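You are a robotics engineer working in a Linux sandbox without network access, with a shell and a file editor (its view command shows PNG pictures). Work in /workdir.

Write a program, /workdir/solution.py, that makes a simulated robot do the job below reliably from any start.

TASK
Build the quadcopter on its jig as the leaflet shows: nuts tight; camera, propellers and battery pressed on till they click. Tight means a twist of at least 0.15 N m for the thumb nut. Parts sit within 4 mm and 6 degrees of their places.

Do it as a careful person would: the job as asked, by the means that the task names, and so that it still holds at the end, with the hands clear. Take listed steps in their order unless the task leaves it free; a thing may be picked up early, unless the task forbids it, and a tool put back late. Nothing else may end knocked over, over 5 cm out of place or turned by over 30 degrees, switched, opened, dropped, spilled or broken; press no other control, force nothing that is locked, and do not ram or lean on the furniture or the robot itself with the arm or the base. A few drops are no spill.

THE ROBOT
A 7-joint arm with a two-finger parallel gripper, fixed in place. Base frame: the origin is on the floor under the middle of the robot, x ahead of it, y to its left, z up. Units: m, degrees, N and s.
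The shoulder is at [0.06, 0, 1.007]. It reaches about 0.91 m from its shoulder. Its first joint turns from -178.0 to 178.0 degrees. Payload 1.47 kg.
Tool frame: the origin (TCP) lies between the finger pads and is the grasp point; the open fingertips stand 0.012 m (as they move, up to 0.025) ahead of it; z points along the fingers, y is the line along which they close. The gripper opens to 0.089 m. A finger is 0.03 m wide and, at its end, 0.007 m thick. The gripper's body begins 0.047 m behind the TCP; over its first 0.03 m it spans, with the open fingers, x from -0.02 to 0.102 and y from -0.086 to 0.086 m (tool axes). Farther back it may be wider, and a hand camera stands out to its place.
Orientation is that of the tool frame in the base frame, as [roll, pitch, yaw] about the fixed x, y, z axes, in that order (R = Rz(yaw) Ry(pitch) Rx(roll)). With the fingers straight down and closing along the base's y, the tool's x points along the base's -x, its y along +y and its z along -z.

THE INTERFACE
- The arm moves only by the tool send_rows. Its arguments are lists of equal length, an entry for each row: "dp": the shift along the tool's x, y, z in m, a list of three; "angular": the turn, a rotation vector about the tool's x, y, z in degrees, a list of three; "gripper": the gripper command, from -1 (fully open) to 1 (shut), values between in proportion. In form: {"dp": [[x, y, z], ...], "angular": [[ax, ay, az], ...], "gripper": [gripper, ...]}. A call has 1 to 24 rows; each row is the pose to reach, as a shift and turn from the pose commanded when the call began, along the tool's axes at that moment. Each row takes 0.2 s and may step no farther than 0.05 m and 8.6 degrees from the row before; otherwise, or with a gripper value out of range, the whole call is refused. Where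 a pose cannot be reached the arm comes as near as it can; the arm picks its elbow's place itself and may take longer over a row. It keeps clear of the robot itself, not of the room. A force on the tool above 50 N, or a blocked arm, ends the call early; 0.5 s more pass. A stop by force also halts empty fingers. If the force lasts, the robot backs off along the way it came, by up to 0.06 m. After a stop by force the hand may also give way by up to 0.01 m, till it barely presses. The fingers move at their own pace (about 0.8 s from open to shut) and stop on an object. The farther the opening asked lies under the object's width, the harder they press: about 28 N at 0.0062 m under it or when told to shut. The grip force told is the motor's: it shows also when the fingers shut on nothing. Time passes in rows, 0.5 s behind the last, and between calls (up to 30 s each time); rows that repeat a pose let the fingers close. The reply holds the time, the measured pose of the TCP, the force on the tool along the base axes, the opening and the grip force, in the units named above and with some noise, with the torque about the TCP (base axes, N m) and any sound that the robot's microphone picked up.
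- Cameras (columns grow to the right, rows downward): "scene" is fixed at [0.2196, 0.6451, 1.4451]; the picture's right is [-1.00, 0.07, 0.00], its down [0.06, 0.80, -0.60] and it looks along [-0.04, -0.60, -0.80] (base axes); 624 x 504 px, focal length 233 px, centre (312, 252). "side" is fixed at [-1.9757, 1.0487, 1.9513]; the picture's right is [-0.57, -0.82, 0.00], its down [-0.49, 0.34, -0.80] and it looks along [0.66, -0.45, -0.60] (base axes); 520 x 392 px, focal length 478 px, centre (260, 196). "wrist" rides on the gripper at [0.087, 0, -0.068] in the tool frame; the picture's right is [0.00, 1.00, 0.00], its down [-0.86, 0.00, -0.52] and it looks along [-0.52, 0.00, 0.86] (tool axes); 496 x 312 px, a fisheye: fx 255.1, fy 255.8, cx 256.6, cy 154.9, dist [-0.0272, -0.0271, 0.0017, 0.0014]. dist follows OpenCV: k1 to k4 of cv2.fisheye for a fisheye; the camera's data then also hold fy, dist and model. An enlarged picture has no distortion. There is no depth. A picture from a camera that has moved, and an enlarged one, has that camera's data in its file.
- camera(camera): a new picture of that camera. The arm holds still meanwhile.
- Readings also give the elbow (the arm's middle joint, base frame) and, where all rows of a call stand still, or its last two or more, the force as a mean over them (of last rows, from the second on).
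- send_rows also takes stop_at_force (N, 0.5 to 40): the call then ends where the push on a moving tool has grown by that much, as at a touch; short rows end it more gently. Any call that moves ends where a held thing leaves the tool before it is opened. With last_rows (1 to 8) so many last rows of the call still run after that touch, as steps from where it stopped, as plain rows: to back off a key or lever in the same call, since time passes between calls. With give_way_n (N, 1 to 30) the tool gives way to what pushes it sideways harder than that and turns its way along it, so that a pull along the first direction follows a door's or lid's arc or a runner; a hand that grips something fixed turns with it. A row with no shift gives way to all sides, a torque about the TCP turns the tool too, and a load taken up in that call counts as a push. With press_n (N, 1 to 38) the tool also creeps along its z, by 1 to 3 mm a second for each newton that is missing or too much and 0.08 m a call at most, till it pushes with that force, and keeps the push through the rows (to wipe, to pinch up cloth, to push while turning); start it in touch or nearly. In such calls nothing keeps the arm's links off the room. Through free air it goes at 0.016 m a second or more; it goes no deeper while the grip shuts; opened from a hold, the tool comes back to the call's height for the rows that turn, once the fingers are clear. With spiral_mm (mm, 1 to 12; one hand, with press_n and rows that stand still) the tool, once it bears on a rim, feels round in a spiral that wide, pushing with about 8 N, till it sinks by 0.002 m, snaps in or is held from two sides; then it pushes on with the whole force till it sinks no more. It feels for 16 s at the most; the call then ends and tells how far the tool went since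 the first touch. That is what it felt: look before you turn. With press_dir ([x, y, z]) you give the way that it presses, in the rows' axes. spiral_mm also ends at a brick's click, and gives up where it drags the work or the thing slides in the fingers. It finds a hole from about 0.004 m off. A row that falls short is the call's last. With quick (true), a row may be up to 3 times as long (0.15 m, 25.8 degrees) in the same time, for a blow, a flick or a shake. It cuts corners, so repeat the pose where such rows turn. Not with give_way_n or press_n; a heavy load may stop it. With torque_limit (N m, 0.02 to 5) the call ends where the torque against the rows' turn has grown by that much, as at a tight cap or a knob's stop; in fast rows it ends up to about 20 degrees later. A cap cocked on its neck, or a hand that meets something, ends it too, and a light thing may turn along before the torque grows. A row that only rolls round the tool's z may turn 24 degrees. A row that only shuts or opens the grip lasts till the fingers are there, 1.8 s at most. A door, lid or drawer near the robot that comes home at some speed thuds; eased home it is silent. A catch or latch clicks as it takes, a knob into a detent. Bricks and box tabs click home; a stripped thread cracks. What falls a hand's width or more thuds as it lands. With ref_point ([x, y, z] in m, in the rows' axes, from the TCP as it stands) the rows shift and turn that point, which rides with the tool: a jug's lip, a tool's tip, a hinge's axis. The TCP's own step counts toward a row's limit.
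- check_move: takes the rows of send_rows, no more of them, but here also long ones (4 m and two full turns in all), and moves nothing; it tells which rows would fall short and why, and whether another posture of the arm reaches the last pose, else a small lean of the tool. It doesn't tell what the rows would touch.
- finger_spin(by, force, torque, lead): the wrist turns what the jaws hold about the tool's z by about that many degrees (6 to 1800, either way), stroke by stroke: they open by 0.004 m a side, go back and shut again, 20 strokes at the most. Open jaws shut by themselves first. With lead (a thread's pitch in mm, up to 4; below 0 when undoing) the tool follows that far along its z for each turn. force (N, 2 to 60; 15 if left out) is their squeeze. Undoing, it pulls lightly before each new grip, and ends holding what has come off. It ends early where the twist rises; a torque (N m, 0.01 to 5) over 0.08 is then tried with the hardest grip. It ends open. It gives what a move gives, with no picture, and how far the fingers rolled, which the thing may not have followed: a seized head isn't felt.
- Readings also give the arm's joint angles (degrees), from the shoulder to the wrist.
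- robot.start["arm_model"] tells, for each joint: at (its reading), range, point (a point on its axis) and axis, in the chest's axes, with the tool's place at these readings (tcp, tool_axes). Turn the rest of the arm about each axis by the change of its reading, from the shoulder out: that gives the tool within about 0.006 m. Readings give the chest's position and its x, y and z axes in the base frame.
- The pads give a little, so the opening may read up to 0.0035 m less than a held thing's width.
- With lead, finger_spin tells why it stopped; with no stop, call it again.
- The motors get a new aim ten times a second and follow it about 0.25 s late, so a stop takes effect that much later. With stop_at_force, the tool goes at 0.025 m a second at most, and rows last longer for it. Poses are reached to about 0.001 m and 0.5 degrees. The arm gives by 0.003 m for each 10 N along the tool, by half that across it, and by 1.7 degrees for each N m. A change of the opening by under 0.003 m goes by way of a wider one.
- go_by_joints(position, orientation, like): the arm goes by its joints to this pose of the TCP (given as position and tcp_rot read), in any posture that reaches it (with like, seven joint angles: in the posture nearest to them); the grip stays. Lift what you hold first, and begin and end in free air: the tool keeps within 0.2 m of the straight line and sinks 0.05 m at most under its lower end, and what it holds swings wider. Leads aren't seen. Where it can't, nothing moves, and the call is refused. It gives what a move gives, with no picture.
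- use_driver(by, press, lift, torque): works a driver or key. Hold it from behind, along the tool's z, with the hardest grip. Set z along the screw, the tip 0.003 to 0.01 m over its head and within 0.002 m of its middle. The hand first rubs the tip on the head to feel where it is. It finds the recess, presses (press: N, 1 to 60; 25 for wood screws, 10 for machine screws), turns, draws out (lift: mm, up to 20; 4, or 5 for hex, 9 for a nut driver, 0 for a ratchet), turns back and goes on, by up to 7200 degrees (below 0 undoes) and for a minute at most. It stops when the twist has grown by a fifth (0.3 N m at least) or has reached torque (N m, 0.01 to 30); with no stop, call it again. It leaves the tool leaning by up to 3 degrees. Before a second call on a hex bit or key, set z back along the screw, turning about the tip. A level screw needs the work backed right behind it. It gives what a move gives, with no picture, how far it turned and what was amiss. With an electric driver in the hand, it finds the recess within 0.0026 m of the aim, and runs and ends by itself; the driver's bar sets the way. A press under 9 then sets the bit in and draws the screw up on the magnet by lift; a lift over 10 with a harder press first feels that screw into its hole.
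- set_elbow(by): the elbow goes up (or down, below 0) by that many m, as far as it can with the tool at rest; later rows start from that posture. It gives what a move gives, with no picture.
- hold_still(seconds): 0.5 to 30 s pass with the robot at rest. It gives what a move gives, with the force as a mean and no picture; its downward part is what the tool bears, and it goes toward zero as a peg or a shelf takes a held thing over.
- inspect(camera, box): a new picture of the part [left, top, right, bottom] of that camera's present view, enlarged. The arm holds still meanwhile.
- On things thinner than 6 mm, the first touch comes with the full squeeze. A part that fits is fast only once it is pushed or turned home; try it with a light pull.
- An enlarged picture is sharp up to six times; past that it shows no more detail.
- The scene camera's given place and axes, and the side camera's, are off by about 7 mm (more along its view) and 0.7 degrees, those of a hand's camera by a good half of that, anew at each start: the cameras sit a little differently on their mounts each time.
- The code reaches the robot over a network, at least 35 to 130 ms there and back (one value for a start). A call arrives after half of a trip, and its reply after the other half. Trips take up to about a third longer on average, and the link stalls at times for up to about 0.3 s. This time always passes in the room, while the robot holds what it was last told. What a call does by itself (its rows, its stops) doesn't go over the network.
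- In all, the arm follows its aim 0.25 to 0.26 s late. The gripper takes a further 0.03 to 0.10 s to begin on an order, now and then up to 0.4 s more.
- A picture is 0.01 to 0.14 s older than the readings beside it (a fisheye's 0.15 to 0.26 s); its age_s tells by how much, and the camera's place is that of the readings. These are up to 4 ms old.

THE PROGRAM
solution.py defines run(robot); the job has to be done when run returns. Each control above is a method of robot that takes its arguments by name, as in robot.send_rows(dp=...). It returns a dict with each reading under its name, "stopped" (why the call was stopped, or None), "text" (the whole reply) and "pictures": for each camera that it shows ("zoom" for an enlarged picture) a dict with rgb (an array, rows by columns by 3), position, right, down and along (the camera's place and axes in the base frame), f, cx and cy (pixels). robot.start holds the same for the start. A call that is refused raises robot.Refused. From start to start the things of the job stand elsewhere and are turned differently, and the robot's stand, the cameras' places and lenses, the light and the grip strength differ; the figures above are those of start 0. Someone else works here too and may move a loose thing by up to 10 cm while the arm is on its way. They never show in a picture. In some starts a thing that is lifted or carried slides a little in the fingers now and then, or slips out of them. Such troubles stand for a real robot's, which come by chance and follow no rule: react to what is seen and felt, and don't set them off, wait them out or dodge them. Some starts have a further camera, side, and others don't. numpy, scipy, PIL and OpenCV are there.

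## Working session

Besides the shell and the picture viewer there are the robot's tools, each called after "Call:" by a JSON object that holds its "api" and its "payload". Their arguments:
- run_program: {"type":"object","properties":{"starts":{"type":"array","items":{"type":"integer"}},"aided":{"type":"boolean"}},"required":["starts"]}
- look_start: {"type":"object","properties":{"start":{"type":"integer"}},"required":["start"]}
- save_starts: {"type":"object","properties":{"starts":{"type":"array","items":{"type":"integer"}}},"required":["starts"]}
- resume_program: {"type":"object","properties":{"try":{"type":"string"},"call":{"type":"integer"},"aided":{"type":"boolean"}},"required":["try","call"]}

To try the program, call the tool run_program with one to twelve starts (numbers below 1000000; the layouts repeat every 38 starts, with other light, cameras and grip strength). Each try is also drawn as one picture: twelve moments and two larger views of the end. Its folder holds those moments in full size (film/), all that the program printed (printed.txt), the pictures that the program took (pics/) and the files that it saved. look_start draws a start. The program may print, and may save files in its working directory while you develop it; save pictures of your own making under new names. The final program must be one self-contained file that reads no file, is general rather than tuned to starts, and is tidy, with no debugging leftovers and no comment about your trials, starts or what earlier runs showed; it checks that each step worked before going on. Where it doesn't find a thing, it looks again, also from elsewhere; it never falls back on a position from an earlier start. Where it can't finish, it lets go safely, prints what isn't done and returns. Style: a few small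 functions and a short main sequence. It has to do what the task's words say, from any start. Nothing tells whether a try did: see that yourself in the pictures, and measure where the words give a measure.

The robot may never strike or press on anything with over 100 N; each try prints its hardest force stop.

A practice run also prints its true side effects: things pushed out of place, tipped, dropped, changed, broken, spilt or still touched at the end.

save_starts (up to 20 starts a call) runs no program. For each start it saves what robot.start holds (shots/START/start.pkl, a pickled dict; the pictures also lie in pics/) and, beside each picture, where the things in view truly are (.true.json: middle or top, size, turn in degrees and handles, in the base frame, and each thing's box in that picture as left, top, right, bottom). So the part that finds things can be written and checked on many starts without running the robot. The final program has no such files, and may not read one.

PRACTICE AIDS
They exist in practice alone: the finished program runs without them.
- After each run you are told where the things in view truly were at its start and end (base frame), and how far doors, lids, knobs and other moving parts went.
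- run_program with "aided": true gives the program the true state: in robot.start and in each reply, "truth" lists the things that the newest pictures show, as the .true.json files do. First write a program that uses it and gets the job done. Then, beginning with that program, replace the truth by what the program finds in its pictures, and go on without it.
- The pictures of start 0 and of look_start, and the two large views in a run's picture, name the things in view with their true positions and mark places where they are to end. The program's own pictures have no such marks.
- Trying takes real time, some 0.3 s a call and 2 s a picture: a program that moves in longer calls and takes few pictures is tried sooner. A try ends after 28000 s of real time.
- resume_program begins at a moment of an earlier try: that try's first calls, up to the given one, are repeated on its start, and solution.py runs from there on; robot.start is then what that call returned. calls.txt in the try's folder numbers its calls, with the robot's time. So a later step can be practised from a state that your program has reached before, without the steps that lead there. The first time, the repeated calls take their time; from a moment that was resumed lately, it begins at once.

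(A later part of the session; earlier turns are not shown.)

Call:
{"api": "run_program", "payload": {"starts": [66,67,69,74,104,105,107,112,68,70]}}

```text
start 66: the program ran to its end; ended at 1529 s after 899 calls; force stops 0; side effects: none; picture: runs/030_start66/film.png
truly, at the start (base frame, m): bottom plate middle [0.685, 0.322, 0.778], turned 90.0 degrees; red motor arm middle [0.236, 0.665, 0.766], turned 81.0 degrees; yellow motor arm middle [0.355, 0.585, 0.764], turned 52.0 degrees; yellow motor arm middle [0.132, 0.64, 0.763], turned -49.0 degrees; red motor arm middle [0.332, 0.75, 0.755], turned 171.0 degrees; spacer sleeve middle [0.503, 0.146, 0.758], turned -49.0 degrees; spacer sleeve middle [0.512, 0.372, 0.76], turned -72.0 degrees; clamp plate middle [0.776, 0.139, 0.754], turned 129.0 degrees; speed controller board middle [0.534, 0.236, 0.756], turned -45.0 degrees; flight controller board middle [0.581, 0.18, 0.756], turned -45.0 degrees; top plate middle [0.738, 0.202, 0.759], turned -45.0 degrees; red propeller middle [0.481, 0.567, 0.745], turned -106.0 degrees; yellow propeller middle [0.293, 0.343, 0.744], turned 78.0 degrees; yellow propeller middle [0.144, 0.451, 0.744], turned -50.0 degrees; red propeller middle [0.248, 0.732, 0.75], turned -22.0 degrees; thumb nut middle [0.403, 0.296, 0.746], turned -156.0 degrees
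truly, at the end (base frame, m): bottom plate middle [0.456, 0.392, 0.783], turned -45.0 degrees; red motor arm middle [0.526, 0.396, 0.776], turned -6.0 degrees; yellow motor arm middle [0.467, 0.337, 0.776], turned -86.0 degrees; yellow motor arm middle [0.46, 0.462, 0.776], turned 95.0 degrees; red motor arm middle [0.402, 0.402, 0.776], turned 176.0 degrees; clamp plate middle [0.464, 0.399, 0.778], turned -45.0 degrees; speed controller board middle [0.468, 0.404, 0.774], turned -45.0 degrees; flight controller board middle [0.464, 0.399, 0.782], turned -45.0 degrees; top plate middle [0.464, 0.399, 0.798], turned -45.0 degrees; red propeller middle [0.564, 0.392, 0.788], turned -5.0 degrees; yellow propeller middle [0.469, 0.299, 0.788], turned -86.0 degrees; yellow propeller middle [0.456, 0.5, 0.788], turned 95.0 degrees; red propeller middle [0.363, 0.405, 0.788], turned 177.0 degrees; thumb nut middle [0.495, 0.431, 0.803], turned -113.0 degrees; thumb nut middle [0.433, 0.368, 0.803], turned -89.0 degrees; nose camera middle [0.412, 0.348, 0.772], turned -44.0 degrees
162 the red motor arm has moved

start 67: the program ran to its end; ended at 1685 s after 979 calls; force stops 0; side effects: none; picture: runs/030_start67/film.png
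truly, at the start (base frame, m): bottom plate middle [0.546, 0.394, 0.777], turned 124.0 degrees; red motor arm middle [0.084, 0.571, 0.761], turned -130.0 degrees; yellow motor arm middle [0.336, 0.613, 0.761], turned -17.0 degrees; yellow motor arm middle [0.188, 0.713, 0.766], turned -167.0 degrees; red motor arm middle [0.509, 0.541, 0.755], turned 113.0 degrees; spacer sleeve middle [0.301, 0.323, 0.752], turned 160.0 degrees; spacer sleeve middle [0.37, 0.333, 0.752], turned 90.0 degrees; clamp plate middle [0.623, 0.289, 0.766], turned -45.0 degrees; speed controller board middle [0.476, 0.265, 0.756], turned -45.0 degrees; flight controller board middle [0.523, 0.21, 0.756], turned -45.0 degrees; top plate middle [0.68, 0.233, 0.759], turned -45.0 degrees; red propeller middle [0.441, 0.644, 0.744], turned -43.0 degrees; yellow propeller middle [0.181, 0.671, 0.752], turned -42.0 degrees; yellow propeller middle [0.309, 0.465, 0.748], turned -128.0 degrees; red propeller middle [0.145, 0.51, 0.75], turned 70.0 degrees; thumb nut middle [0.645, 0.078, 0.746], turned -135.0 degrees
truly, at the end (base frame, m): bottom plate middle [0.42, 0.427, 0.783], turned -45.0 degrees; red motor arm middle [0.49, 0.432, 0.776], turned -4.0 degrees; yellow motor arm middle [0.424, 0.497, 0.776], turned 95.0 degrees; yellow motor arm middle [0.431, 0.373, 0.776], turned -84.0 degrees; red motor arm middle [0.365, 0.437, 0.776], turned 176.0 degrees; clamp plate middle [0.428, 0.435, 0.778], turned -45.0 degrees; speed controller board middle [0.432, 0.439, 0.774], turned -45.0 degrees; flight controller board middle [0.427, 0.435, 0.782], turned -45.0 degrees; top plate middle [0.428, 0.435, 0.798], turned -45.0 degrees; red propeller middle [0.327, 0.44, 0.788], turned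 -3.0 degrees; yellow propeller middle [0.42, 0.535, 0.788], turned 94.0 degrees; yellow propeller middle [0.435, 0.335, 0.788], turned 95.0 degrees; red propeller middle [0.528, 0.429, 0.788], turned -3.0 degrees; thumb nut middle [0.396, 0.404, 0.803], turned 122.0 degrees; thumb nut middle [0.459, 0.466, 0.803], turned 119.0 degrees; nose camera middle [0.376, 0.384, 0.772], turned -45.0 degrees
77 the yellow propeller has moved
84 the yellow propeller has moved
425 the sleeve slid in the fingers
896 the yellow propeller has moved

start 69: the program ran to its end; ended at 1666 s after 959 calls; force stops 0; side effects: none; picture: runs/030_start69/film.png
truly, at the start (base frame, m): bottom plate middle [0.656, 0.358, 0.777], turned 133.0 degrees; red motor arm middle [0.129, 0.557, 0.76], turned -147.0 degrees; yellow motor arm middle [0.39, 0.288, 0.758], turned 5.0 degrees; yellow motor arm middle [0.353, 0.703, 0.761], turned -54.0 degrees; red motor arm middle [0.356, 0.581, 0.761], turned 47.0 degrees; spacer sleeve middle [0.701, 0.134, 0.758], turned 160.0 degrees; spacer sleeve middle [0.802, 0.33, 0.758], turned -1.0 degrees; clamp plate middle [0.899, 0.212, 0.754], turned 149.0 degrees; speed controller board middle [0.607, 0.251, 0.756], turned -43.0 degrees; flight controller board middle [0.655, 0.197, 0.756], turned -43.0 degrees; top plate middle [0.812, 0.223, 0.759], turned -43.0 degrees; red propeller middle [0.384, 0.327, 0.747], turned -109.0 degrees; yellow propeller middle [0.229, 0.613, 0.75], turned -173.0 degrees; yellow propeller middle [0.534, 0.596, 0.744], turned -43.0 degrees; red propeller middle [0.384, 0.469, 0.75], turned -52.0 degrees; thumb nut middle [0.48, 0.261, 0.746], turned 31.0 degrees
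truly, at the end (base frame, m): bottom plate middle [0.526, 0.391, 0.783], turned -45.0 degrees; red motor arm middle [0.472, 0.402, 0.776], turned 175.0 degrees; yellow motor arm middle [0.537, 0.337, 0.776], turned -85.0 degrees; yellow motor arm middle [0.53, 0.461, 0.776], turned 95.0 degrees; red motor arm middle [0.596, 0.396, 0.776], turned -4.0 degrees; clamp plate middle [0.534, 0.399, 0.778], turned -45.0 degrees; speed controller board middle [0.538, 0.404, 0.774], turned -45.0 degrees; flight controller board middle [0.534, 0.399, 0.782], turned -45.0 degrees; top plate middle [0.534, 0.399, 0.798], turned 135.0 degrees; red propeller middle [0.634, 0.393, 0.788], turned 176.0 degrees; yellow propeller middle [0.527, 0.499, 0.788], turned -85.0 degrees; yellow propeller middle [0.541, 0.299, 0.788], turned -86.0 degrees; red propeller middle [0.434, 0.406, 0.788], turned -5.0 degrees; thumb nut middle [0.565, 0.43, 0.803], turned 56.0 degrees; thumb nut middle [0.503, 0.368, 0.803], turned -144.0 degrees; nose camera middle [0.483, 0.348, 0.772], turned -45.0 degrees
286 the fingers met something at the clamp plate
301 the clamp plate was not caught

start 74: the program ran to its end; ended at 1603 s after 921 calls; force stops 0; side effects: none; picture: runs/030_start74/film.png
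truly, at the start (base frame, m): bottom plate middle [0.596, -0.264, 0.771], turned -166.0 degrees; red motor arm middle [0.288, -0.147, 0.755], turned 87.0 degrees; yellow motor arm middle [0.259, 0.02, 0.761], turned -38.0 degrees; yellow motor arm middle [0.592, 0.144, 0.755], turned -139.0 degrees; red motor arm middle [0.597, -0.129, 0.76], turned 170.0 degrees; spacer sleeve middle [0.503, -0.211, 0.76], turned -149.0 degrees; spacer sleeve middle [0.247, -0.089, 0.752], turned 15.0 degrees; clamp plate middle [0.5, -0.311, 0.764], turned 13.0 degrees; speed controller board middle [0.397, -0.296, 0.756], turned -88.0 degrees; flight controller board middle [0.393, -0.368, 0.756], turned -88.0 degrees; top plate middle [0.524, -0.459, 0.759], turned -88.0 degrees; red propeller middle [0.316, -0.09, 0.744], turned -43.0 degrees; yellow propeller middle [0.307, 0.296, 0.744], turned -127.0 degrees; yellow propeller middle [0.495, -0.055, 0.752], turned 77.0 degrees; red propeller middle [0.61, 0.029, 0.744], turned 65.0 degrees; thumb nut middle [0.253, -0.402, 0.746], turned -165.0 degrees
truly, at the end (base frame, m): bottom plate middle [0.449, -0.145, 0.783], turned -90.0 degrees; red motor arm middle [0.418, -0.099, 0.776], turned 131.0 degrees; yellow motor arm middle [0.502, -0.099, 0.776], turned 50.0 degrees; yellow motor arm middle [0.418, -0.191, 0.776], turned -131.0 degrees; red motor arm middle [0.502, -0.192, 0.776], turned -50.0 degrees; spacer sleeve middle [0.416, -0.146, 0.782], turned -100.0 degrees; spacer sleeve middle [0.504, -0.145, 0.782], turned 64.0 degrees; clamp plate middle [0.46, -0.145, 0.778], turned -90.0 degrees; speed controller board middle [0.467, -0.145, 0.774], turned -90.0 degrees; flight controller board middle [0.46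, -0.145, 0.782], turned -90.0 degrees; top plate middle [0.46, -0.146, 0.798], turned -90.0 degrees; red propeller middle [0.527, -0.221, 0.788], turned 130.0 degrees; yellow propeller middle [0.527, -0.07, 0.788], turned -131.0 degrees; yellow propeller middle [0.523, -0.041, 0.752], turned 66.0 degrees; red propeller middle [0.393, -0.071, 0.788], turned 132.0 degrees; thumb nut middle [0.417, -0.145, 0.803], turned -48.0 degrees
112 the fingers met something at the yellow propeller
123 the fingers met something at the yellow propeller
134 the fingers met something at the yellow propeller
170 the yellow motor arm has moved
236 the red motor arm slipped out of the fingers
505 the sleeve slid in the fingers
819 the yellow propeller was not caught
921 the fingers cannot get at the yellow propeller
137, in print
    if D.n>D.limit: raise KeyboardInterrupt
                    ^^^^^^^^^^^^^^^^^^^^^^^
KeyboardInterrupt

start 104: the program ran to its end; ended at 1523 s after 908 calls; force stops 0; side effects: none; picture: runs/030_start104/film.png
truly, at the start (base frame, m): bottom plate middle [0.685, 0.322, 0.778], turned 90.0 degrees; red motor arm middle [0.236, 0.665, 0.766], turned 81.0 degrees; yellow motor arm middle [0.355, 0.585, 0.764], turned 52.0 degrees; yellow motor arm middle [0.132, 0.64, 0.763], turned -49.0 degrees; red motor arm middle [0.332, 0.75, 0.755], turned 171.0 degrees; spacer sleeve middle [0.503, 0.146, 0.758], turned -49.0 degrees; spacer sleeve middle [0.512, 0.372, 0.76], turned -72.0 degrees; clamp plate middle [0.776, 0.139, 0.754], turned 129.0 degrees; speed controller board middle [0.534, 0.236, 0.756], turned -45.0 degrees; flight controller board middle [0.581, 0.18, 0.756], turned -45.0 degrees; top plate middle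 [0.738, 0.202, 0.759], turned -45.0 degrees; red propeller middle [0.481, 0.567, 0.745], turned -106.0 degrees; yellow propeller middle [0.293, 0.343, 0.744], turned 78.0 degrees; yellow propeller middle [0.144, 0.451, 0.744], turned -50.0 degrees; red propeller middle [0.248, 0.732, 0.75], turned -22.0 degrees; thumb nut middle [0.403, 0.296, 0.746], turned -156.0 degrees
truly, at the end (base frame, m): bottom plate middle [0.455, 0.392, 0.783], turned -45.0 degrees; red motor arm middle [0.526, 0.397, 0.776], turned -5.0 degrees; yellow motor arm middle [0.467, 0.338, 0.776], turned -85.0 degrees; yellow motor arm middle [0.46, 0.462, 0.776], turned 95.0 degrees; red motor arm middle [0.401, 0.402, 0.776], turned 176.0 degrees; clamp plate middle [0.463, 0.4, 0.778], turned 135.0 degrees; speed controller board middle [0.468, 0.404, 0.774], turned -45.0 degrees; flight controller board middle [0.463, 0.399, 0.782], turned -45.0 degrees; top plate middle [0.464, 0.4, 0.798], turned -45.0 degrees; red propeller middle [0.564, 0.393, 0.788], turned -4.0 degrees; yellow propeller middle [0.456, 0.5, 0.788], turned 94.0 degrees; yellow propeller middle [0.47, 0.3, 0.788], turned 95.0 degrees; red propeller middle [0.363, 0.405, 0.788], turned -3.0 degrees; thumb nut middle [0.494, 0.431, 0.803], turned 13.0 degrees; thumb nut middle [0.432, 0.369, 0.803], turned 76.0 degrees; nose camera middle [0.412, 0.349, 0.772], turned -45.0 degrees
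167 the red motor arm slipped out of the fingers
250 the red motor arm slipped out of the fingers

start 105: the program ran to its end; ended at 1475 s after 851 calls; force stops 0; side effects: none; picture: runs/030_start105/film.png
truly, at the start (base frame, m): bottom plate middle [0.546, 0.394, 0.777], turned 124.0 degrees; red motor arm middle [0.084, 0.571, 0.761], turned -130.0 degrees; yellow motor arm middle [0.336, 0.613, 0.761], turned -17.0 degrees; yellow motor arm middle [0.188, 0.713, 0.766], turned -167.0 degrees; red motor arm middle [0.509, 0.541, 0.755], turned 113.0 degrees; spacer sleeve middle [0.301, 0.323, 0.752], turned 160.0 degrees; spacer sleeve middle [0.37, 0.333, 0.752], turned 90.0 degrees; clamp plate middle [0.623, 0.289, 0.766], turned -45.0 degrees; speed controller board middle [0.476, 0.265, 0.756], turned -45.0 degrees; flight controller board middle [0.523, 0.21, 0.756], turned -45.0 degrees; top plate middle [0.68, 0.233, 0.759], turned -45.0 degrees; red propeller middle [0.441, 0.644, 0.744], turned -43.0 degrees; yellow propeller middle [0.181, 0.671, 0.752], turned -42.0 degrees; yellow propeller middle [0.309, 0.465, 0.748], turned -128.0 degrees; red propeller middle [0.145, 0.51, 0.75], turned 70.0 degrees; thumb nut middle [0.725, 0.366, 0.746], turned -102.0 degrees
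truly, at the end (base frame, m): bottom plate middle [0.42, 0.427, 0.783], turned -45.0 degrees; red motor arm middle [0.366, 0.438, 0.776], turned 175.0 degrees; yellow motor arm middle [0.425, 0.497, 0.776], turned 95.0 degrees; yellow motor arm middle [0.432, 0.373, 0.776], turned -84.0 degrees; red motor arm middle [0.49, 0.432, 0.776], turned -4.0 degrees; clamp plate middle [0.428, 0.435, 0.778], turned -45.0 degrees; speed controller board middle [0.433, 0.439, 0.774], turned -45.0 degrees; flight controller board middle [0.428, 0.435, 0.782], turned -45.0 degrees; top plate middle [0.428, 0.435, 0.798], turned -45.0 degrees; red propeller middle [0.528, 0.429, 0.788], turned -3.0 degrees; yellow propeller middle [0.421, 0.535, 0.788], turned 94.0 degrees; yellow propeller middle [0.436, 0.335, 0.788], turned -85.0 degrees; red propeller middle [0.328, 0.442, 0.788], turned -5.0 degrees; thumb nut middle [0.397, 0.404, 0.803], turned -172.0 degrees; thumb nut middle [0.459, 0.466, 0.803], turned -60.0 degrees; nose camera middle [0.377, 0.383, 0.772], turned -45.0 degrees

start 107: the program ran to its end; ended at 862 s after 502 calls; force stops 0; side effects: none; picture: runs/030_start107/film.png
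truly, at the start (base frame, m): bottom plate middle [0.656, 0.358, 0.777], turned 133.0 degrees; red motor arm middle [0.129, 0.557, 0.76], turned -147.0 degrees; yellow motor arm middle [0.39, 0.288, 0.758], turned 5.0 degrees; yellow motor arm middle [0.353, 0.703, 0.761], turned -54.0 degrees; red motor arm middle [0.356, 0.581, 0.761], turned 47.0 degrees; spacer sleeve middle [0.701, 0.134, 0.758], turned 160.0 degrees; spacer sleeve middle [0.802, 0.33, 0.758], turned -1.0 degrees; clamp plate middle [0.899, 0.212, 0.754], turned 149.0 degrees; speed controller board middle [0.607, 0.251, 0.756], turned -43.0 degrees; flight controller board middle [0.655, 0.197, 0.756], turned -43.0 degrees; top plate middle [0.812, 0.223, 0.759], turned -43.0 degrees; red propeller middle [0.384, 0.327, 0.747], turned -109.0 degrees; yellow propeller middle [0.229, 0.613, 0.75], turned -173.0 degrees; yellow propeller middle [0.534, 0.596, 0.744], turned -43.0 degrees; red propeller middle [0.384, 0.469, 0.75], turned -52.0 degrees; thumb nut middle [0.48, 0.261, 0.746], turned 31.0 degrees
truly, at the end (base frame, m): bottom plate middle [0.526, 0.392, 0.782], turned -45.0 degrees; red motor arm middle [0.471, 0.404, 0.776], turned 174.0 degrees; yellow motor arm middle [0.536, 0.337, 0.776], turned -85.0 degrees; yellow motor arm middle [0.53, 0.462, 0.776], turned 95.0 degrees; red motor arm middle [0.596, 0.396, 0.776], turned -5.0 degrees; spacer sleeve middle [0.802, 0.33, 0.758], turned -1.0 degrees; clamp plate middle [0.934, 0.212, 0.751], turned 152.0 degrees; speed controller board middle [0.607, 0.251, 0.756], turned -43.0 degrees; flight controller board middle [0.655, 0.197, 0.756], turned -43.0 degrees; top plate middle [0.335, 0.536, 0.75], turned -150.0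 degrees; red propeller middle [0.382, 0.329, 0.744], turned -107.0 degrees; yellow propeller middle [0.23, 0.614, 0.75], turned -174.0 degrees; yellow propeller middle [0.534, 0.596, 0.744], turned -43.0 degrees; red propeller middle [0.421, 0.501, 0.75], turned 31.0 degrees; thumb nut middle [0.48, 0.261, 0.746], turned 31.0 degrees; nose camera middle [0.433, 0.223, 0.75], turned -139.0 degrees
287 the fingers met something at the clamp plate
303 the clamp plate was not caught
382 the fingers cannot get at the clamp plate
410 the fingers cannot get at the clamp plate
450 the fingers cannot get at the clamp plate
454 the fingers cannot get at the clamp plate
498 the fingers cannot get at the clamp plate
502 the fingers cannot get at the clamp plate
137, in print
    if D.n>D.limit: raise KeyboardInterrupt
                    ^^^^^^^^^^^^^^^^^^^^^^^
KeyboardInterrupt

start 112: the program ran to its end; ended at 1682 s after 980 calls; force stops 0; side effects: none; picture: runs/030_start112/film.png
truly, at the start (base frame, m): bottom plate middle [0.596, -0.264, 0.771], turned -166.0 degrees; red motor arm middle [0.288, -0.147, 0.755], turned 87.0 degrees; yellow motor arm middle [0.259, 0.02, 0.761], turned -38.0 degrees; yellow motor arm middle [0.592, 0.144, 0.755], turned -139.0 degrees; red motor arm middle [0.597, -0.129, 0.76], turned 170.0 degrees; spacer sleeve middle [0.503, -0.211, 0.76], turned -149.0 degrees; spacer sleeve middle [0.247, -0.089, 0.752], turned 15.0 degrees; clamp plate middle [0.5, -0.311, 0.764], turned 13.0 degrees; speed controller board middle [0.397, -0.296, 0.756], turned -88.0 degrees; flight controller board middle [0.393, -0.368, 0.756], turned -88.0 degrees; top plate middle [0.524, -0.459, 0.759], turned -88.0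 degrees; red propeller middle [0.316, -0.09, 0.744], turned -43.0 degrees; yellow propeller middle [0.307, 0.296, 0.744], turned -127.0 degrees; yellow propeller middle [0.495, -0.055, 0.752], turned 77.0 degrees; red propeller middle [0.61, 0.029, 0.744], turned 65.0 degrees; thumb nut middle [0.253, -0.402, 0.746], turned -165.0 degrees
truly, at the end (base frame, m): bottom plate middle [0.434, -0.13, 0.787], turned -80.0 degrees; red motor arm middle [0.395, -0.09, 0.78], turned 141.0 degrees; yellow motor arm middle [0.477, -0.075, 0.775], turned 60.0 degrees; yellow motor arm middle [0.411, -0.181, 0.784], turned -121.0 degrees; red motor arm middle [0.493, -0.167, 0.779], turned -40.0 degrees; clamp plate middle [0.444, -0.128, 0.781], turned 100.0 degrees; speed controller board middle [0.45, -0.127, 0.777], turned -80.0 degrees; flight controller board middle [0.444, -0.128, 0.785], turned -80.0 degrees; top plate middle [0.446, -0.128, 0.801], turned 100.0 degrees; red propeller middle [0.316, -0.09, 0.744], turned -43.0 degrees; yellow propeller middle [0.519, -0.051, 0.756], turned 74.0 degrees; yellow propeller middle [0.526, -0.07, 0.766], turned -127.0 degrees; red propeller middle [0.61, 0.029, 0.744], turned 65.0 degrees; thumb nut middle [0.489, -0.119, 0.803], turned -50.0 degrees; thumb nut middle [0.402, -0.135, 0.809], turned 18.0 degrees; nose camera middle [0.373, -0.141, 0.78], turned -80.0 degrees
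111 the fingers met something at the yellow propeller
122 the fingers met something at the yellow propeller
134 the fingers met something at the yellow propeller
508 the thumb nut has moved
787 the yellow propeller is not in its seat
862 the yellow propeller is not in its seat
922 the yellow propeller was not caught
980 the yellow propeller is not in its seat
137, in print
    if D.n>D.limit: raise KeyboardInterrupt
                    ^^^^^^^^^^^^^^^^^^^^^^^
KeyboardInterrupt

start 68: the program ran to its end; ended at 1586 s after 917 calls; force stops 0; side effects: none; picture: runs/030_start68/film.png
truly, at the start (base frame, m): bottom plate middle [0.386, 0.421, 0.774], turned 28.0 degrees; red motor arm middle [0.109, 0.443, 0.765], turned -126.0 degrees; yellow motor arm middle [0.526, 0.21, 0.763], turned 147.0 degrees; yellow motor arm middle [0.193, 0.529, 0.761], turned -19.0 degrees; red motor arm middle [0.278, 0.266, 0.76], turned 38.0 degrees; spacer sleeve middle [0.559, -0.12, 0.752], turned -152.0 degrees; spacer sleeve middle [0.727, -0.06, 0.752], turned -156.0 degrees; clamp plate middle [0.665, 0.231, 0.757], turned -148.0 degrees; speed controller board middle [0.534, 0.094, 0.756], turned -45.0 degrees; flight controller board middle [0.581, 0.039, 0.756], turned -45.0 degrees; top plate middle [0.738, 0.061, 0.759], turned -45.0 degrees; red propeller middle [0.164, 0.341, 0.75], turned 59.0 degrees; yellow propeller middle [0.215, 0.493, 0.75], turned 11.0 degrees; yellow propeller middle [0.354, 0.451, 0.751], turned -42.0 degrees; red propeller middle [0.395, 0.644, 0.744], turned -165.0 degrees; thumb nut middle [0.619, 0.189, 0.752], turned 30.0 degrees
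truly, at the end (base frame, m): bottom plate middle [0.456, 0.251, 0.783], turned -45.0 degrees; red motor arm middle [0.401, 0.261, 0.776], turned 176.0 degrees; yellow motor arm middle [0.459, 0.321, 0.776], turned 96.0 degrees; yellow motor arm middle [0.466, 0.196, 0.776], turned -85.0 degrees; red motor arm middle [0.526, 0.256, 0.776], turned -4.0 degrees; clamp plate middle [0.463, 0.258, 0.778], turned -45.0 degrees; speed controller board middle [0.468, 0.263, 0.774], turned -45.0 degrees; flight controller board middle [0.463, 0.258, 0.782], turned -45.0 degrees; top plate middle [0.463, 0.258, 0.798], turned 135.0 degrees; red propeller middle [0.564, 0.253, 0.788], turned -4.0 degrees; yellow propeller middle [0.456, 0.359, 0.788], turned 94.0 degrees; yellow propeller middle [0.47, 0.158, 0.788], turned 94.0 degrees; red propeller middle [0.363, 0.264, 0.788], turned 176.0 degrees; thumb nut middle [0.432, 0.227, 0.803], turned -109.0 degrees; thumb nut middle [0.495, 0.29, 0.803], turned 137.0 degrees; nose camera middle [0.412, 0.207, 0.772], turned -45.0 degrees
246 the yellow motor arm slipped out of the fingers
861 there is no free way for the arm

start 70: the program ran to its end; ended at 1654 s after 972 calls; force stops 0; side effects: none; picture: runs/030_start70/film.png
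truly, at the start (base frame, m): bottom plate middle [0.692, 0.249, 0.779], turned -45.0 degrees; red motor arm middle [0.454, 0.154, 0.755], turned 163.0 degrees; yellow motor arm middle [0.391, 0.673, 0.755], turned -37.0 degrees; yellow motor arm middle [0.322, 0.275, 0.762], turned -70.0 degrees; red motor arm middle [0.478, 0.539, 0.761], turned 73.0 degrees; spacer sleeve middle [0.698, 0.345, 0.752], turned 62.0 degrees; spacer sleeve middle [0.594, -0.019, 0.752], turned -65.0 degrees; clamp plate middle [0.752, 0.188, 0.766], turned -45.0 degrees; speed controller board middle [0.605, 0.165, 0.756], turned -45.0 degrees; flight controller board middle [0.651, 0.11, 0.756], turned -45.0 degrees; top plate middle [0.809, 0.132, 0.759], turned -45.0 degrees; red propeller middle [0.209, 0.567, 0.746], turned 144.0 degrees; yellow propeller middle [0.304, 0.288, 0.745], turned -60.0 degrees; yellow propeller middle [0.317, 0.593, 0.75], turned -179.0 degrees; red propeller middle [0.45, 0.322, 0.752], turned 51.0 degrees; thumb nut middle [0.542, 0.186, 0.748], turned 78.0 degrees
truly, at the end (base frame, m): bottom plate middle [0.526, 0.321, 0.783], turned -45.0 degrees; red motor arm middle [0.596, 0.326, 0.776], turned -4.0 degrees; yellow motor arm middle [0.531, 0.391, 0.776], turned 95.0 degrees; yellow motor arm middle [0.538, 0.267, 0.776], turned -84.0 degrees; red motor arm middle [0.472, 0.332, 0.776], turned 176.0 degrees; clamp plate middle [0.534, 0.329, 0.778], turned -45.0 degrees; speed controller board middle [0.539, 0.334, 0.774], turned -45.0 degrees; flight controller board middle [0.534, 0.329, 0.782], turned -45.0 degrees; top plate middle [0.534, 0.329, 0.798], turned 135.0 degrees; red propeller middle [0.634, 0.323, 0.788], turned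 -5.0 degrees; yellow propeller middle [0.542, 0.229, 0.788], turned -85.0 degrees; yellow propeller middle [0.527, 0.429, 0.788], turned 95.0 degrees; red propeller middle [0.434, 0.335, 0.788], turned -4.0 degrees; thumb nut middle [0.565, 0.36, 0.803], turned -167.0 degrees; thumb nut middle [0.503, 0.298, 0.803], turned -89.0 degrees; nose camera middle [0.483, 0.278, 0.772], turned -45.0 degrees
74 the red propeller was not caught
112 the fingers cannot get at the red propeller
148 the red propeller slipped out of the fingers
185 the bottom plate slid in the fingers
```

```bash
cd /workdir; cat tmp/dev.py | head -150
```

```text
# ---- development logging
import sys,pickle,time,base64,zlib,traceback,resource,builtins
np.set_printoptions(precision=2,suppress=True,linewidth=200)
KINDS={k.name:k for k in [JIG,*CARDS,*SEARCH_ORDER]}
class D: stept=0; patience=750; calls=0; t=0; pics=0; log=None; job=None; truth=None; sheet=[]; n=0; limit=7; t0=time.time(); views=[]
def log(*a): builtins.print('%4d %6.1f'%(D.calls,D.t),*a,file=D.log,flush=True)
def print(*a):
    if a and isinstance(a[0],ValueError): log(traceback.format_exc())
    log('!!',*a); builtins.print(D.calls,*a); D.n+=1
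    if D.n>D.limit: raise KeyboardInterrupt
class Spy:
    def __init__(s,r): s.r=r; s.start=r.start; s.Refused=r.Refused
    def __getattr__(s,name):
        def f(**k):
            try: r=getattr(s.r,name)(**k)
            except Exception as e: log('REFUSED',name,e); raise
            D.calls+=1; D.t=r.get('time_s',D.t); o={a:b for a,b in k.items() if a not in('dp','angular','gripper','press_dir')}
            if D.stept and D.t-D.stept>D.patience: log('TOO LONG'); raise KeyboardInterrupt
            if r.get('truth'): D.truth=r['truth']
            if name in('inspect','camera'): D.pics+=1; return r
            extra=[l for l in r['text'].splitlines() if not re.match(r'(time_s|position|tcp_rot|ft_force|moment|opening|grip_force|joint angles|elbow|chest|joints allow|mean force)',l)]
            log('  .',name[:9],len(k.get('dp',())),o if name!='go_by_joints' else '','z%.1f'%(r['position'][2]*1000),'j'+','.join('%.0f'%a for a in r['joint angles']),'F',r['ft_force'],'M',r['moment'],'o%.1f'%(r['opening']*1000),'g%.0f'%r['grip_force'],'STOP '+r['stopped'].replace('the force on the tool changed by as much as was asked','touch').replace("; the commanded pose now lies on the row's line, as far along as the tool got",'').replace('stopped in ','')[:110] if r['stopped'] else '',' | '.join(e for e in extra if not e.startswith('stopped in'))[:300])
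            return r
        return f
def ps(T): return '%s %s'%(T[:3,3].round(2),turn_of(T).round(1))
def over(v,items,label):
    im=(255*(v.rgb/255.)**.7).astype(np.uint8)
    for sh,T in items:
        k,out,ci,co=sh.outline(carry(inv(T),v.eye))
        for u in v.project(sh.points[k],T)[::2]:
            if abs(u).max()<5000: cv2.circle(im,(int(u[0]*16),int(u[1]*16)),10,(0,255,0),-1,cv2.LINE_AA,4)
    cv2.putText(im,'%d %s'%(v.index,label),(4,16),0,.55,(255,0,255),2); cv2.imwrite('v%03d.jpg'%v.index,im[...,::-1],[1,88])
def safe(f,*a):
    try: return f and f(*a)
    except Exception: log('DEVBUG',traceback.format_exc()[-300:])
def wrapm(cls,name,after=None,before=None):
    f=getattr(cls,name)
    def g(s,*a,**k):
        b=safe(before,s,*a); r=f(s,*a,**k); safe(after,s,r,b,*a)
        return r
    setattr(cls,name,g)
def things_of(sc): return [(t.kind.name,t.T.copy(),t.loose,t.parked) for t in sc.things]
def _pic(s,r,b,*a): D.last=r
wrapm(Arm,'picture',_pic)
def _snap(s,v,b,*a,**k):
    v.index=D.pics; D.view=v; p=dict(D.last); p['rgb']=cv2.imencode('.png',p['rgb'])[1]
    h=D.job.hands
    pickle.dump(dict(picture=p,gains=v.gains,T=v.T,mount=s.arm.mount,tool=s.arm.T,opening=s.arm.opening,things=things_of(s.scene) if s.scene else [],held=(h.thing.kind.name,h.held) if h.thing else None,call=D.calls),open('p%03d.pkl'%v.index,'wb'))
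wrapm(Eyes,'snap',_snap)
def tru(t):
    tr=D.truth['things'] if isinstance(D.truth,dict) else D.truth
    if not tr: return ''
    x=min(tr,key=lambda x:np.linalg.norm(np.array(x['centre'])*1000-t.middle)); d=np.array(x['centre'])*1000-t.middle
    return 'TRUE d%s t%s y%.0f'%(d.round(1),x.get('tilt'),(x['yaw']-bearing(t.T[:3,0])+45)%90-45) if np.linalg.norm(d)<20 else ''
def desc(t): return '%s fit%.2f at%s t%.0f %s'%(t.kind.name,getattr(t,'fit',0),carry(inv(D.job.scene.jig.T),t.middle).round(),tilt_of(t.T),tru(t))
def _upd(s,r,b,views,*a,**k):
    for v in views: over(v,[(t.shape,t.T) for t in s.things if t.kind not in CARDS and v.shows(t.skin).any()],'update')
    now=set(s.things)
    for t in now-set(b): log('   + found',desc(t))
    for t in set(b)-now: log('   - lost',desc(t))
wrapm(Scene,'update',_upd,lambda s,*a,**k:list(s.things))
wrapm(Eyes,'find',lambda s,r,b,*a:log('find',desc(r[0]),[v.index for v in r[1]]))
wrapm(Eyes,'calibrate',lambda s,r,b,*a:(log('calibrated',ps(inv(HAND_CAMERA)@s.arm.mount),ps(s.scene.jig.T)),[over(v,[(JIG.shape,s.scene.jig.T)],'cal') for v in r]))
wrapm(Scene,'confirm',lambda s,r,b,t,vs,v:(log('confirm',r,v.index,ps(inv(b)@t.T)),over(v,[(t.shape,t.T)],'confirm')),lambda s,t,*a:t.T.copy())
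def gs(g):
    h,l=heading_and_lean(g.G); pl=(pose(turn=(0,0,-h))@pose(l))[:3,3]
    return 'w%.0f m%.2f drop%.1f pitch%.0f roll%.0f tip%s'%(g.faces.width,g.merit,g.drop,pl[1],pl[0],carry(g.G,(0,0,tip_reach(g.faces.width))).round(1))
wrapm(Hands,'pick',None,lambda s,t,g,*a:log('pick',t.kind.name,gs(g),'to',carry(inv(s.scene.jig.T),g.goal[:3,3]).round()))
def heldinfo(s,b):
    P=s.grip.frame[:3,3]; o=''
    for T,f in s.fits: H=inv(s.arm.T)@T; o+=' | %.2f d%s r%s'%(f,(carry(H,P)-carry(b,P)).round(1),turn_of(H@inv(b)).round(1))
    return o+' '+tru(Thing(s.thing.kind,s.part))
wrapm(Hands,'measure_held',lambda s,r,b,*a:(log('held',D.view.index,'%.2f'%r,heldinfo(s,b)),over(D.view,[(s.thing.shape,s.arm.T@s.held)],'held')),lambda s,*a:s.held.copy())
wrapm(Hands,'insert',lambda s,r,b,goal,*a:log('inserted',ps(inv(goal)@s.arm.T@s.held)))
wrapm(Hands,'feel_to',lambda s,r,b,*a:log('   left %.1f'%r))
def save(job,name):
    sc=job.scene
    pickle.dump(dict(call=D.calls,things=things_of(sc),gains=job.eyes.gains,mount=job.arm.mount,frame=sc.backdrop.frame,
      heights=sc.backdrop.heights.astype(np.int16),clear=sc.clear.heights.astype(np.int16),grip=job.arm.grip),open(name,'wb'))
D.seen=set()
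def _do(s):
    n=min(set(range(len(STEPS)))-set(s.built))
    if n not in D.seen: D.seen.add(n); D.stept=D.t; log('==== STEP',n,STEPS[n].kind.name,'real %.0f cpu %.0f mem %.0f'%(time.time()-D.t0,time.process_time(),resource.getrusage(0).ru_maxrss/1e3)); save(s,'state%02d.pkl'%n)
def _done(s,r,b):
    if not r: return
    n,t=list(s.built.items())[-1]; step=STEPS[n]; log('BUILT',t.kind.name,min((ps(inv(s.seat(step)@W)@t.T) for W in sorted(t.kind.twins,key=lambda W:np.abs(s.seat(step)@W-t.T).sum())[:1])),tru(t))
wrapm(Job,'advance',_done,_do)
wrapm(Job,'check_frame',lambda s,r,b:log('frame',sorted(s.built)))
wrapm(Hands,'turn_nut',lambda s,r,b,by,*a:log('turned %.0f of %.0f'%(r,by),a,'M %.2f'%s.arm.twist))
wrapm(Hands,'tighten',lambda s,r,b,*a:log('TIGHT',r),lambda s,*a:setattr(D,'stept',D.t))
wrapm(Hands,'shove',None,lambda s,t,a,w:log('SHOVE',desc(t),w,heading_and_lean(a)))
wrapm(Hands,'rub',lambda s,r,b,*a:log('rub',a,(s.arm.T-b)[:3,3].round(1)),lambda s,*a:s.arm.T)
wrapm(Hands,'lower',lambda s,r,b,goal,step:log('lowered',r,'%.1f'%s.height_over(goal)))
wrapm(Arm,'unfold',lambda s,r,b,*a:log('UNFOLD',b,s.reply['joint angles']),lambda s,*a:s.reply['joint angles'])
def _final(s):
    if not s.scene or s.hands.thing or len(s.built)<14: return
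    try:
        for k in (12,13):
            t=s.built[k]; vs=s.eyes.two_looks(t.middle,40); log('final nut',ps(inv(s.seat(STEPS[k]))@shifted(s.seat(STEPS[k]),(refine(t.shape,t.T,vs,FREE,s.scene.around(t))[0]-s.seat(STEPS[k]))[:3,3])),tru(t))
        for v in s.eyes.two_looks(carry(s.scene.jig.T,(0,0,30)),135): over(v,[],'end'); log('end picture',v.index)
    except Trouble as e: log(e)
wrapm(Job,'withdraw',None,_final)
wrapm(Eyes,'survey',lambda s,r,b:(log('==== CLEAR',[desc(t) for t in s.scene.in_the_way()],'missing',[k.name for k in SEARCH_ORDER if s.scene.missing(k)]),save(D.job,'stateC.pkl')))
wrapm(Scene,'seated',lambda s,r,b,t,v,*a:(log('check',t.kind.name,r,'%.2f %.2f'%s.check[1:],ps(inv(b)@s.check[0]),D.view.index,tru(t)),[over(w,[(t.shape,s.check[0])],'seat') for w in v]),lambda s,t,*a:t.T.copy())
wrapm(Hands,'set_down',lambda s,r,b,*a:log('parked',desc(s.scene.things[-1])))
def _init(s,r,b,*a): D.job=s
wrapm(Job,'__init__',_init)
_run=run
def run(robot):
    D.log=open('out.txt','w'); robot=Spy(robot); D.truth=robot.start.get('truth')
    try: _run(robot)
    except (Exception,KeyboardInterrupt): log(traceback.format_exc()); builtins.print(traceback.format_exc()[-120:])
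    log('END real %.0f cpu %.0f'%(time.time()-D.t0,time.process_time()))
```

```bash
cd /workdir/runs/030_start112; grep -v '   \. ' out.txt | cut -c1-190 | sed -n '1,400p' | awk 'NR<45 || /^(5[0-9][0-9]|6[0-9][0-9]|7[0-9][0-9])/' | head -150
```

```text
   4    6.3 UNFOLD [-96.4, -46.9, 60.5, 115.8, 39.5, 91.4, 135.2] [-21.7, -40.0, 0.1, 134.7, 3.2, 57.6, -7.4]
  26   41.0 calibrated [-0.85 -4.73  6.42] [0.1 0.3 0.2] [ 460.16 -144.94  747.48] [  -0.     0.  -179.9]
  62   93.3    + found red propeller fit1.06 at[-150. -174.   -3.] t1 
  62   93.3    + found yellow motor arm fit0.96 at[-132. -289.    8.] t1 
  62   93.3    + found thumb nut fit1.06 at[30. 48.  6.] t2 
  62   93.3    + found bottom plate fit0.96 at[-135.  119.   22.] t3 
  62   93.3    + found sleeve fit1.04 at[214. -56.   4.] t1 
  62   93.3    + found yellow propeller fit1.07 at[-35. -89.   5.] t1 
  62   93.3    + found clamp plate fit1.03 at[-40. 167.  15.] t14 
  62   93.3    + found sleeve fit1.05 at[-42.  66.  11.] t1 
  62   93.3    + found red motor arm fit0.98 at[-136.  -16.   12.] t5 
  62   93.3    + found red motor arm fit0.97 at[173.   2.   7.] t0 
  62   93.3    + found battery fit1.02 at[144. 368.  12.] t6 
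  62   93.3    + found red propeller fit1.07 at[144. -55.  -3.] t0 
  62   93.3    + found flight controller fit0.91 at[ 68. 223.   8.] t1 
  62   93.3    + found yellow propeller fit1.06 at[ 152. -442.   -7.] t1 
  62   93.3    + found thumb nut fit1.02 at[208. 257.  -2.] t3 
  62   93.3    + found top plate fit1.01 at[-63. 315.  12.] t0 
  62   93.3    + found yellow motor arm fit0.85 at[ 202. -165.   13.] t0 
  62   93.3    + found camera fit0.95 at[ 44. 414.   3.] t177 
  62   93.3    + found speed controller fit0.92 at[ 64. 151.   8.] t1 
  62   93.3 ==== CLEAR ['sleeve fit1.05 at[-42.  66.  11.] t1 ', 'bottom plate fit0.96 at[-135.  119.   22.] t3 ', 'thumb nut fit1.06 at[30. 48.  6.] t2 ', 'yellow propeller fit1.07 at[-35. 
  62   93.3 ==== STEP 0 bottom plate real 201 cpu 34 mem 391
  66  128.1 find sleeve fit1.06 at[-42.  66.  11.] t1  [30, 31]
  66  128.1 pick sleeve w12 m1.21 drop0.0 pitch0 roll0 tip[ 0.   0.  13.3] to [-4. 76. -0.]
  69  136.5 confirm True 32 [-0.    0.32  0.05] [0.8 0.1 0.9]
  72  141.7    left 1.5
  76  146.4 held 33 0.05  | 0.75 d[-0. -0. -0.] r[ 0.1 -0.7  0. ] | 0.72 d[-0.5 -0.   0.5] r[ 0.  -0.4 -0.1] 
  77  149.3    left 2.6
  80  152.6 parked sleeve fit1.06 at[-4. 76. 12.] t0 
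  85  159.7 find thumb nut fit1.04 at[30. 48.  6.] t1  [34, 35]
  85  159.7 pick thumb nut w24 m0.93 drop0.0 pitch0 roll0 tip[0.  0.  6.3] to [140.  76.  -8.]
  88  168.7 confirm True 36 [-0.1   0.07 -0.17] [ 0.   0.6 -1.6]
  91  173.7    left 0.5
  95  179.0 held 37 0.20  | 0.64 d[-0.1 -0.  -0.1] r[-0.2  1.6 -0. ] | 0.66 d[-0.1  0.  -0.2] r[-1.2  1.9 -1.5] 
  96  182.0    left 2.5
  99  185.3 parked thumb nut fit1.04 at[140.  76.  -2.] t0 
 104  192.4 find yellow propeller fit1.05 at[-35. -90.   4.] t1  [38, 39]
 104  192.4 pick yellow propeller w14 m1.06 drop0.0 pitch0 roll0 tip[0.  0.  1.8] to [ -16. -140.   -3.]
 107  199.7 confirm True 40 [-0.12 -0.21  0.43] [-0.5 -1.  -0.4]
 110  204.6    left 4.4
 111  205.3 !! the fingers met something at the yellow propeller
 116  212.0 find yellow propeller fit1.06 at[-35. -90.   5.] t1  [41, 42]
 116  212.0 pick yellow propeller w14 m0.60 drop0.0 pitch0 roll0 tip[0.  0.  1.8] to [ -16. -152.   -3.]
```

```bash
cd /workdir/runs/030_start112; grep -v '   \. ' out.txt | cut -c1-210 | awk '$1>=116 && $1<=165 || ($1>=455 && $1<=790)' | grep -v turned
```

```text
 116  212.0 find yellow propeller fit1.06 at[-35. -90.   5.] t1  [41, 42]
 116  212.0 pick yellow propeller w14 m0.60 drop0.0 pitch0 roll0 tip[0.  0.  1.8] to [ -16. -152.   -3.]
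 118  215.8 confirm True 43 [-0.   -0.   -0.12] [-0.5 -0.  -0.1]
 121  220.8    left 4.3
 122  221.6 !! the fingers met something at the yellow propeller
 127  228.9 find yellow propeller fit1.06 at[-36. -89.   4.] t1  [44, 45]
 127  228.9 pick yellow propeller w14 m-0.67 drop0.0 pitch0 roll0 tip[0.  0.  1.8] to [ -28. -236.   -3.]
 130  238.2 confirm True 46 [-0.01 -0.07  0.07] [-0.3 -0.1 -0.1]
 133  242.9    left 4.8
 134  243.7 !! the fingers met something at the yellow propeller
 138  251.0 UNFOLD [-128.7, 5.7, 122.7, 129.5, -6.5, 53.1, 99.9] [-21.9, -14.2, 0.9, 114.9, 0.1, 79.0, 0.0]
 142  256.8 find bottom plate fit1.02 at[-135.  119.   22.] t3  [47, 48]
 142  256.8 pick bottom plate w58 m1.12 drop0.0 pitch0 roll0 tip[11.   0.  -1.7] to [ 0.  0. 10.]
 144  261.7 confirm True 49 [-0.   -0.04  0.05] [ 0.1 -0.1 -0. ]
 147  266.8    left 0.9
 151  273.1 held 50 0.16  | 0.81 d[-0.1  0.  -0.1] r[ 0.2 -0.2 -0.1] | 0.81 d[-0.2  0.  -0.1] r[ 0.2 -0.3 -0.1] 
 156  279.8    left 2.1
 156  279.8 lowered True 0.5
 156  279.8 inserted [ 0.45 -0.16  0.55] [0.  0.1 0.1]
 164  289.5 check bottom plate True 0.89 0.89 [ 0.42 -0.27  0.64] [ 0. -0.  0.] 52 
 164  289.5 BUILT bottom plate [ 0.42 -0.27 -0.  ] [ 0. -0.  0.] 
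 164  289.5 ==== STEP 1 yellow motor arm real 364 cpu 48 mem 530
 455  764.0    left 1.2
 459  768.9 held 122 0.23  | 0.44 d[-0.2 -0.  -0.2] r[-0.2 -0.7  0. ] | 0.41 d[-0.1 -0.1  0.1] r[-0.5 -5.7 -0.1] 
 466  786.6    left 4.7
 466  786.6 lowered True 2.9
 466  786.6 inserted [0.58 0.09 2.95] [ 0.1 -0.2 -0.2]
 474  797.0 check sleeve True 0.78 0.71 [ 0.31  0.2  -0.21] [-0.   0.   0.3] 124 
 474  797.0 BUILT sleeve [ 0.31  0.2  -0.  ] [-0.   0.   0.3] 
 474  797.0 ==== STEP 11 top plate real 962 cpu 72 mem 530
 478  803.7 find top plate fit1.05 at[-63. 315.  12.] t0  [125, 126]
 478  803.7 pick top plate w42 m1.34 drop0.0 pitch0 roll0 tip[ 0.  0. -4.] to [ 0.  0. 45.]
 481  812.7 confirm True 127 [-0.   -0.04  0.01] [-0.  -0.1 -0. ]
 484  817.8    left -0.3
 489  827.6 held 128 0.24  | 0.88 d[0.1 0.  0.2] r[-0.2 -0.  -0.2] | 0.88 d[0.1 0.  0.3] r[-0.3 -0.1 -0.2] 
 495  837.4    left 3.7
 495  837.4 lowered True 1.6
 495  837.4 inserted [0.5  0.88 1.61] [-0.1 -0.1 -0.3]
 502  846.2 check top plate True 0.92 0.91 [ 0.27  0.14 -0.16] [-0.   0.  -0.3] 130 
 502  846.2 BUILT top plate [0.27 0.14 0.  ] [-0.   0.  -0.3] 
 502  846.2 ==== STEP 12 thumb nut real 1020 cpu 73 mem 530
 506  852.3 find thumb nut fit1.03 at[141.  75.  -2.] t1  [131, 132]
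 506  852.3 pick thumb nut w24 m1.17 drop0.0 pitch0 roll0 tip[0.  0.  6.3] to [-44.   0.  48.]
 508  856.9 confirm False 133 [-0.  0.  0.] [ 0. -0. -0.]
 508  856.9 !! the thumb nut has moved
 513  863.6 find thumb nut fit1.04 at[208. 257.  -2.] t1  [134, 135]
 513  863.6 pick thumb nut w24 m1.17 drop0.0 pitch0 roll0 tip[0.  0.  6.3] to [-44.   0.  48.]
 515  867.0 confirm True 136 [ 0.03 -0.03 -0.01] [-0.1 -0.  -0.4]
 518  872.0    left 0.0
 522  878.8 held 137 0.26  | 0.53 d[-0.2 -0.  -0.2] r[-0.1 -0.5 -0. ] | 0.59 d[-0.2 -0.1 -0.4] r[-0.2  1.2 -0.5] 
 527  886.1    left 5.0
 527  886.1 lowered True 3.6
 527  886.1 inserted [ 0.72 -0.12  3.59] [-0.   0.   0.1]
 573  960.6 check thumb nut True 0.69 0.68 [-0.55 -0.03  0.99] [-0.  0.  0.] 139 
 573  960.6 BUILT thumb nut [-0.53 -0.12 -0.  ] [ 0.  0. 10.] 
 573  960.6 ==== STEP 13 thumb nut real 1233 cpu 77 mem 530
 577  966.8    - lost thumb nut fit1.03 at[141.  75.  -2.] t1 
 581  972.8    + found thumb nut fit1.03 at[164.  11.  -2.] t4 
 585  980.3 find thumb nut fit1.04 at[164.  11.  -2.] t1  [144, 145]
 585  980.3 pick thumb nut w24 m0.95 drop0.0 pitch0 roll0 tip[0.  0.  6.3] to [44.  0. 49.]
 590  993.2 confirm True 146 [ 0.01 -0.11 -0.23] [-0.3  0.1  0.3]
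 593  998.2    left 0.8
 598 1010.1 held 147 0.65  | 0.51 d[-0.4 -0.  -0.5] r[0.2 0.3 0.1] | 0.59 d[-0.4 -0.1 -0.8] r[2.4 2.1 0.1] 
 603 1017.4    left 4.9
 603 1017.4 lowered True 3.8
 603 1017.4 inserted [-0.54  0.4   3.8 ] [-0.1  0.1  0.4]
 643 1087.0 check thumb nut True 0.67 0.65 [0.83 0.09 0.97] [ 0.   0.  -0.3] 149 
 643 1087.0 BUILT thumb nut [ 0.83  0.02 -0.  ] [ 0.   0.  -5.3] 
 646 1098.0    left 0.8
 667 1134.3 TIGHT False
 669 1139.1    left -0.6
 690 1171.3 TIGHT False
 692 1175.7    left 1.1
 701 1184.4 TIGHT True
 701 1184.4 ==== STEP 14 yellow propeller real 1593 cpu 81 mem 530
 705 1189.5 check yellow motor arm True 0.74 0.74 [0.3  0.88 0.48] [-0.  -0.  -0.3] 151 
 709 1194.2 find yellow propeller fit1.04 at[-35. -90.   5.] t1  [152, 153]
 709 1194.2 SHOVE yellow propeller fit1.04 at[-35. -90.   5.] t1  [-30.23 -13.23   0.  ] (np.float64(-94.14914677033497), array([ -0.47, -10.07,   0.  ]))
 714 1210.3    left -0.0
 722 1223.6 check yellow motor arm True 0.61 0.64 [ 0.25 -0.39  1.44] [-0.   0.   0.4] 155 
 728 1232.9 find yellow propeller fit0.89 at[-31. -88.   4.] t1  [156, 157]
 728 1232.9 pick yellow propeller w14 m1.11 drop0.0 pitch6 roll0 tip[-4.8  0.   2.1] to [ -16. -152.   -3.]
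 731 1242.3 confirm True 158 [ 0.16 -0.04  0.2 ] [ 0.5 -0.1  0. ]
 734 1247.9    left 0.6
 738 1254.8 held 159 0.21  | 0.81 d[-0.1  0.1 -0.1] r[-0.7 -0.1 -1.6] | 0.87 d[-0.6  0.1 -0.1] r[-2.7  0.8 -1.4] 
 739 1257.7    left 4.0
 742 1261.0 parked yellow propeller fit0.89 at[ -16. -152.    2.] t0 
 747 1267.9 check yellow motor arm False 0.18 0.21 [-0.77 -0.46  0.18] [-0.   0.  -4.2] 161 
 751 1275.5 find yellow propeller fit1.05 at[ 152. -441.   -3.] t1  [162, 163]
 751 1275.5 pick yellow propeller w14 m1.19 drop0.0 pitch0 roll0 tip[0.  0.  1.8] to [-66. -77.  34.]
 753 1280.4 confirm True 164 [ 0.06 -0.03 -0.16] [-0.3 -0.1  0. ]
 756 1285.5    left -0.3
 760 1291.4 held 165 0.47  | 0.82 d[0.3 0.  0.4] r[-0.1  0.  -0.3] | 0.89 d[-0.3  0.1  0.7] r[ 1.2  0.1 -0.4] 
 765 1299.5    left 3.2
 765 1299.5 lowered True 1.3
 765 1299.5 inserted [-0.11 -0.02  1.33] [ 0.1 -0.1 -0.1]
 766 1300.9    left 7.0
 767 1302.5    left 8.6
 770 1309.0 rub (2.2,) [0.  0.6 0. ]
 771 1310.6    left 8.2
 778 1320.7    left 0.1
 782 1328.2    left 0.1
 786 1336.3    left -0.8
 787 1338.2 !! the yellow propeller is not in its seat
 787 1338.2 frame [0, 1, 2, 3, 4, 5, 6, 7, 8, 9, 10, 11, 12, 13]
```

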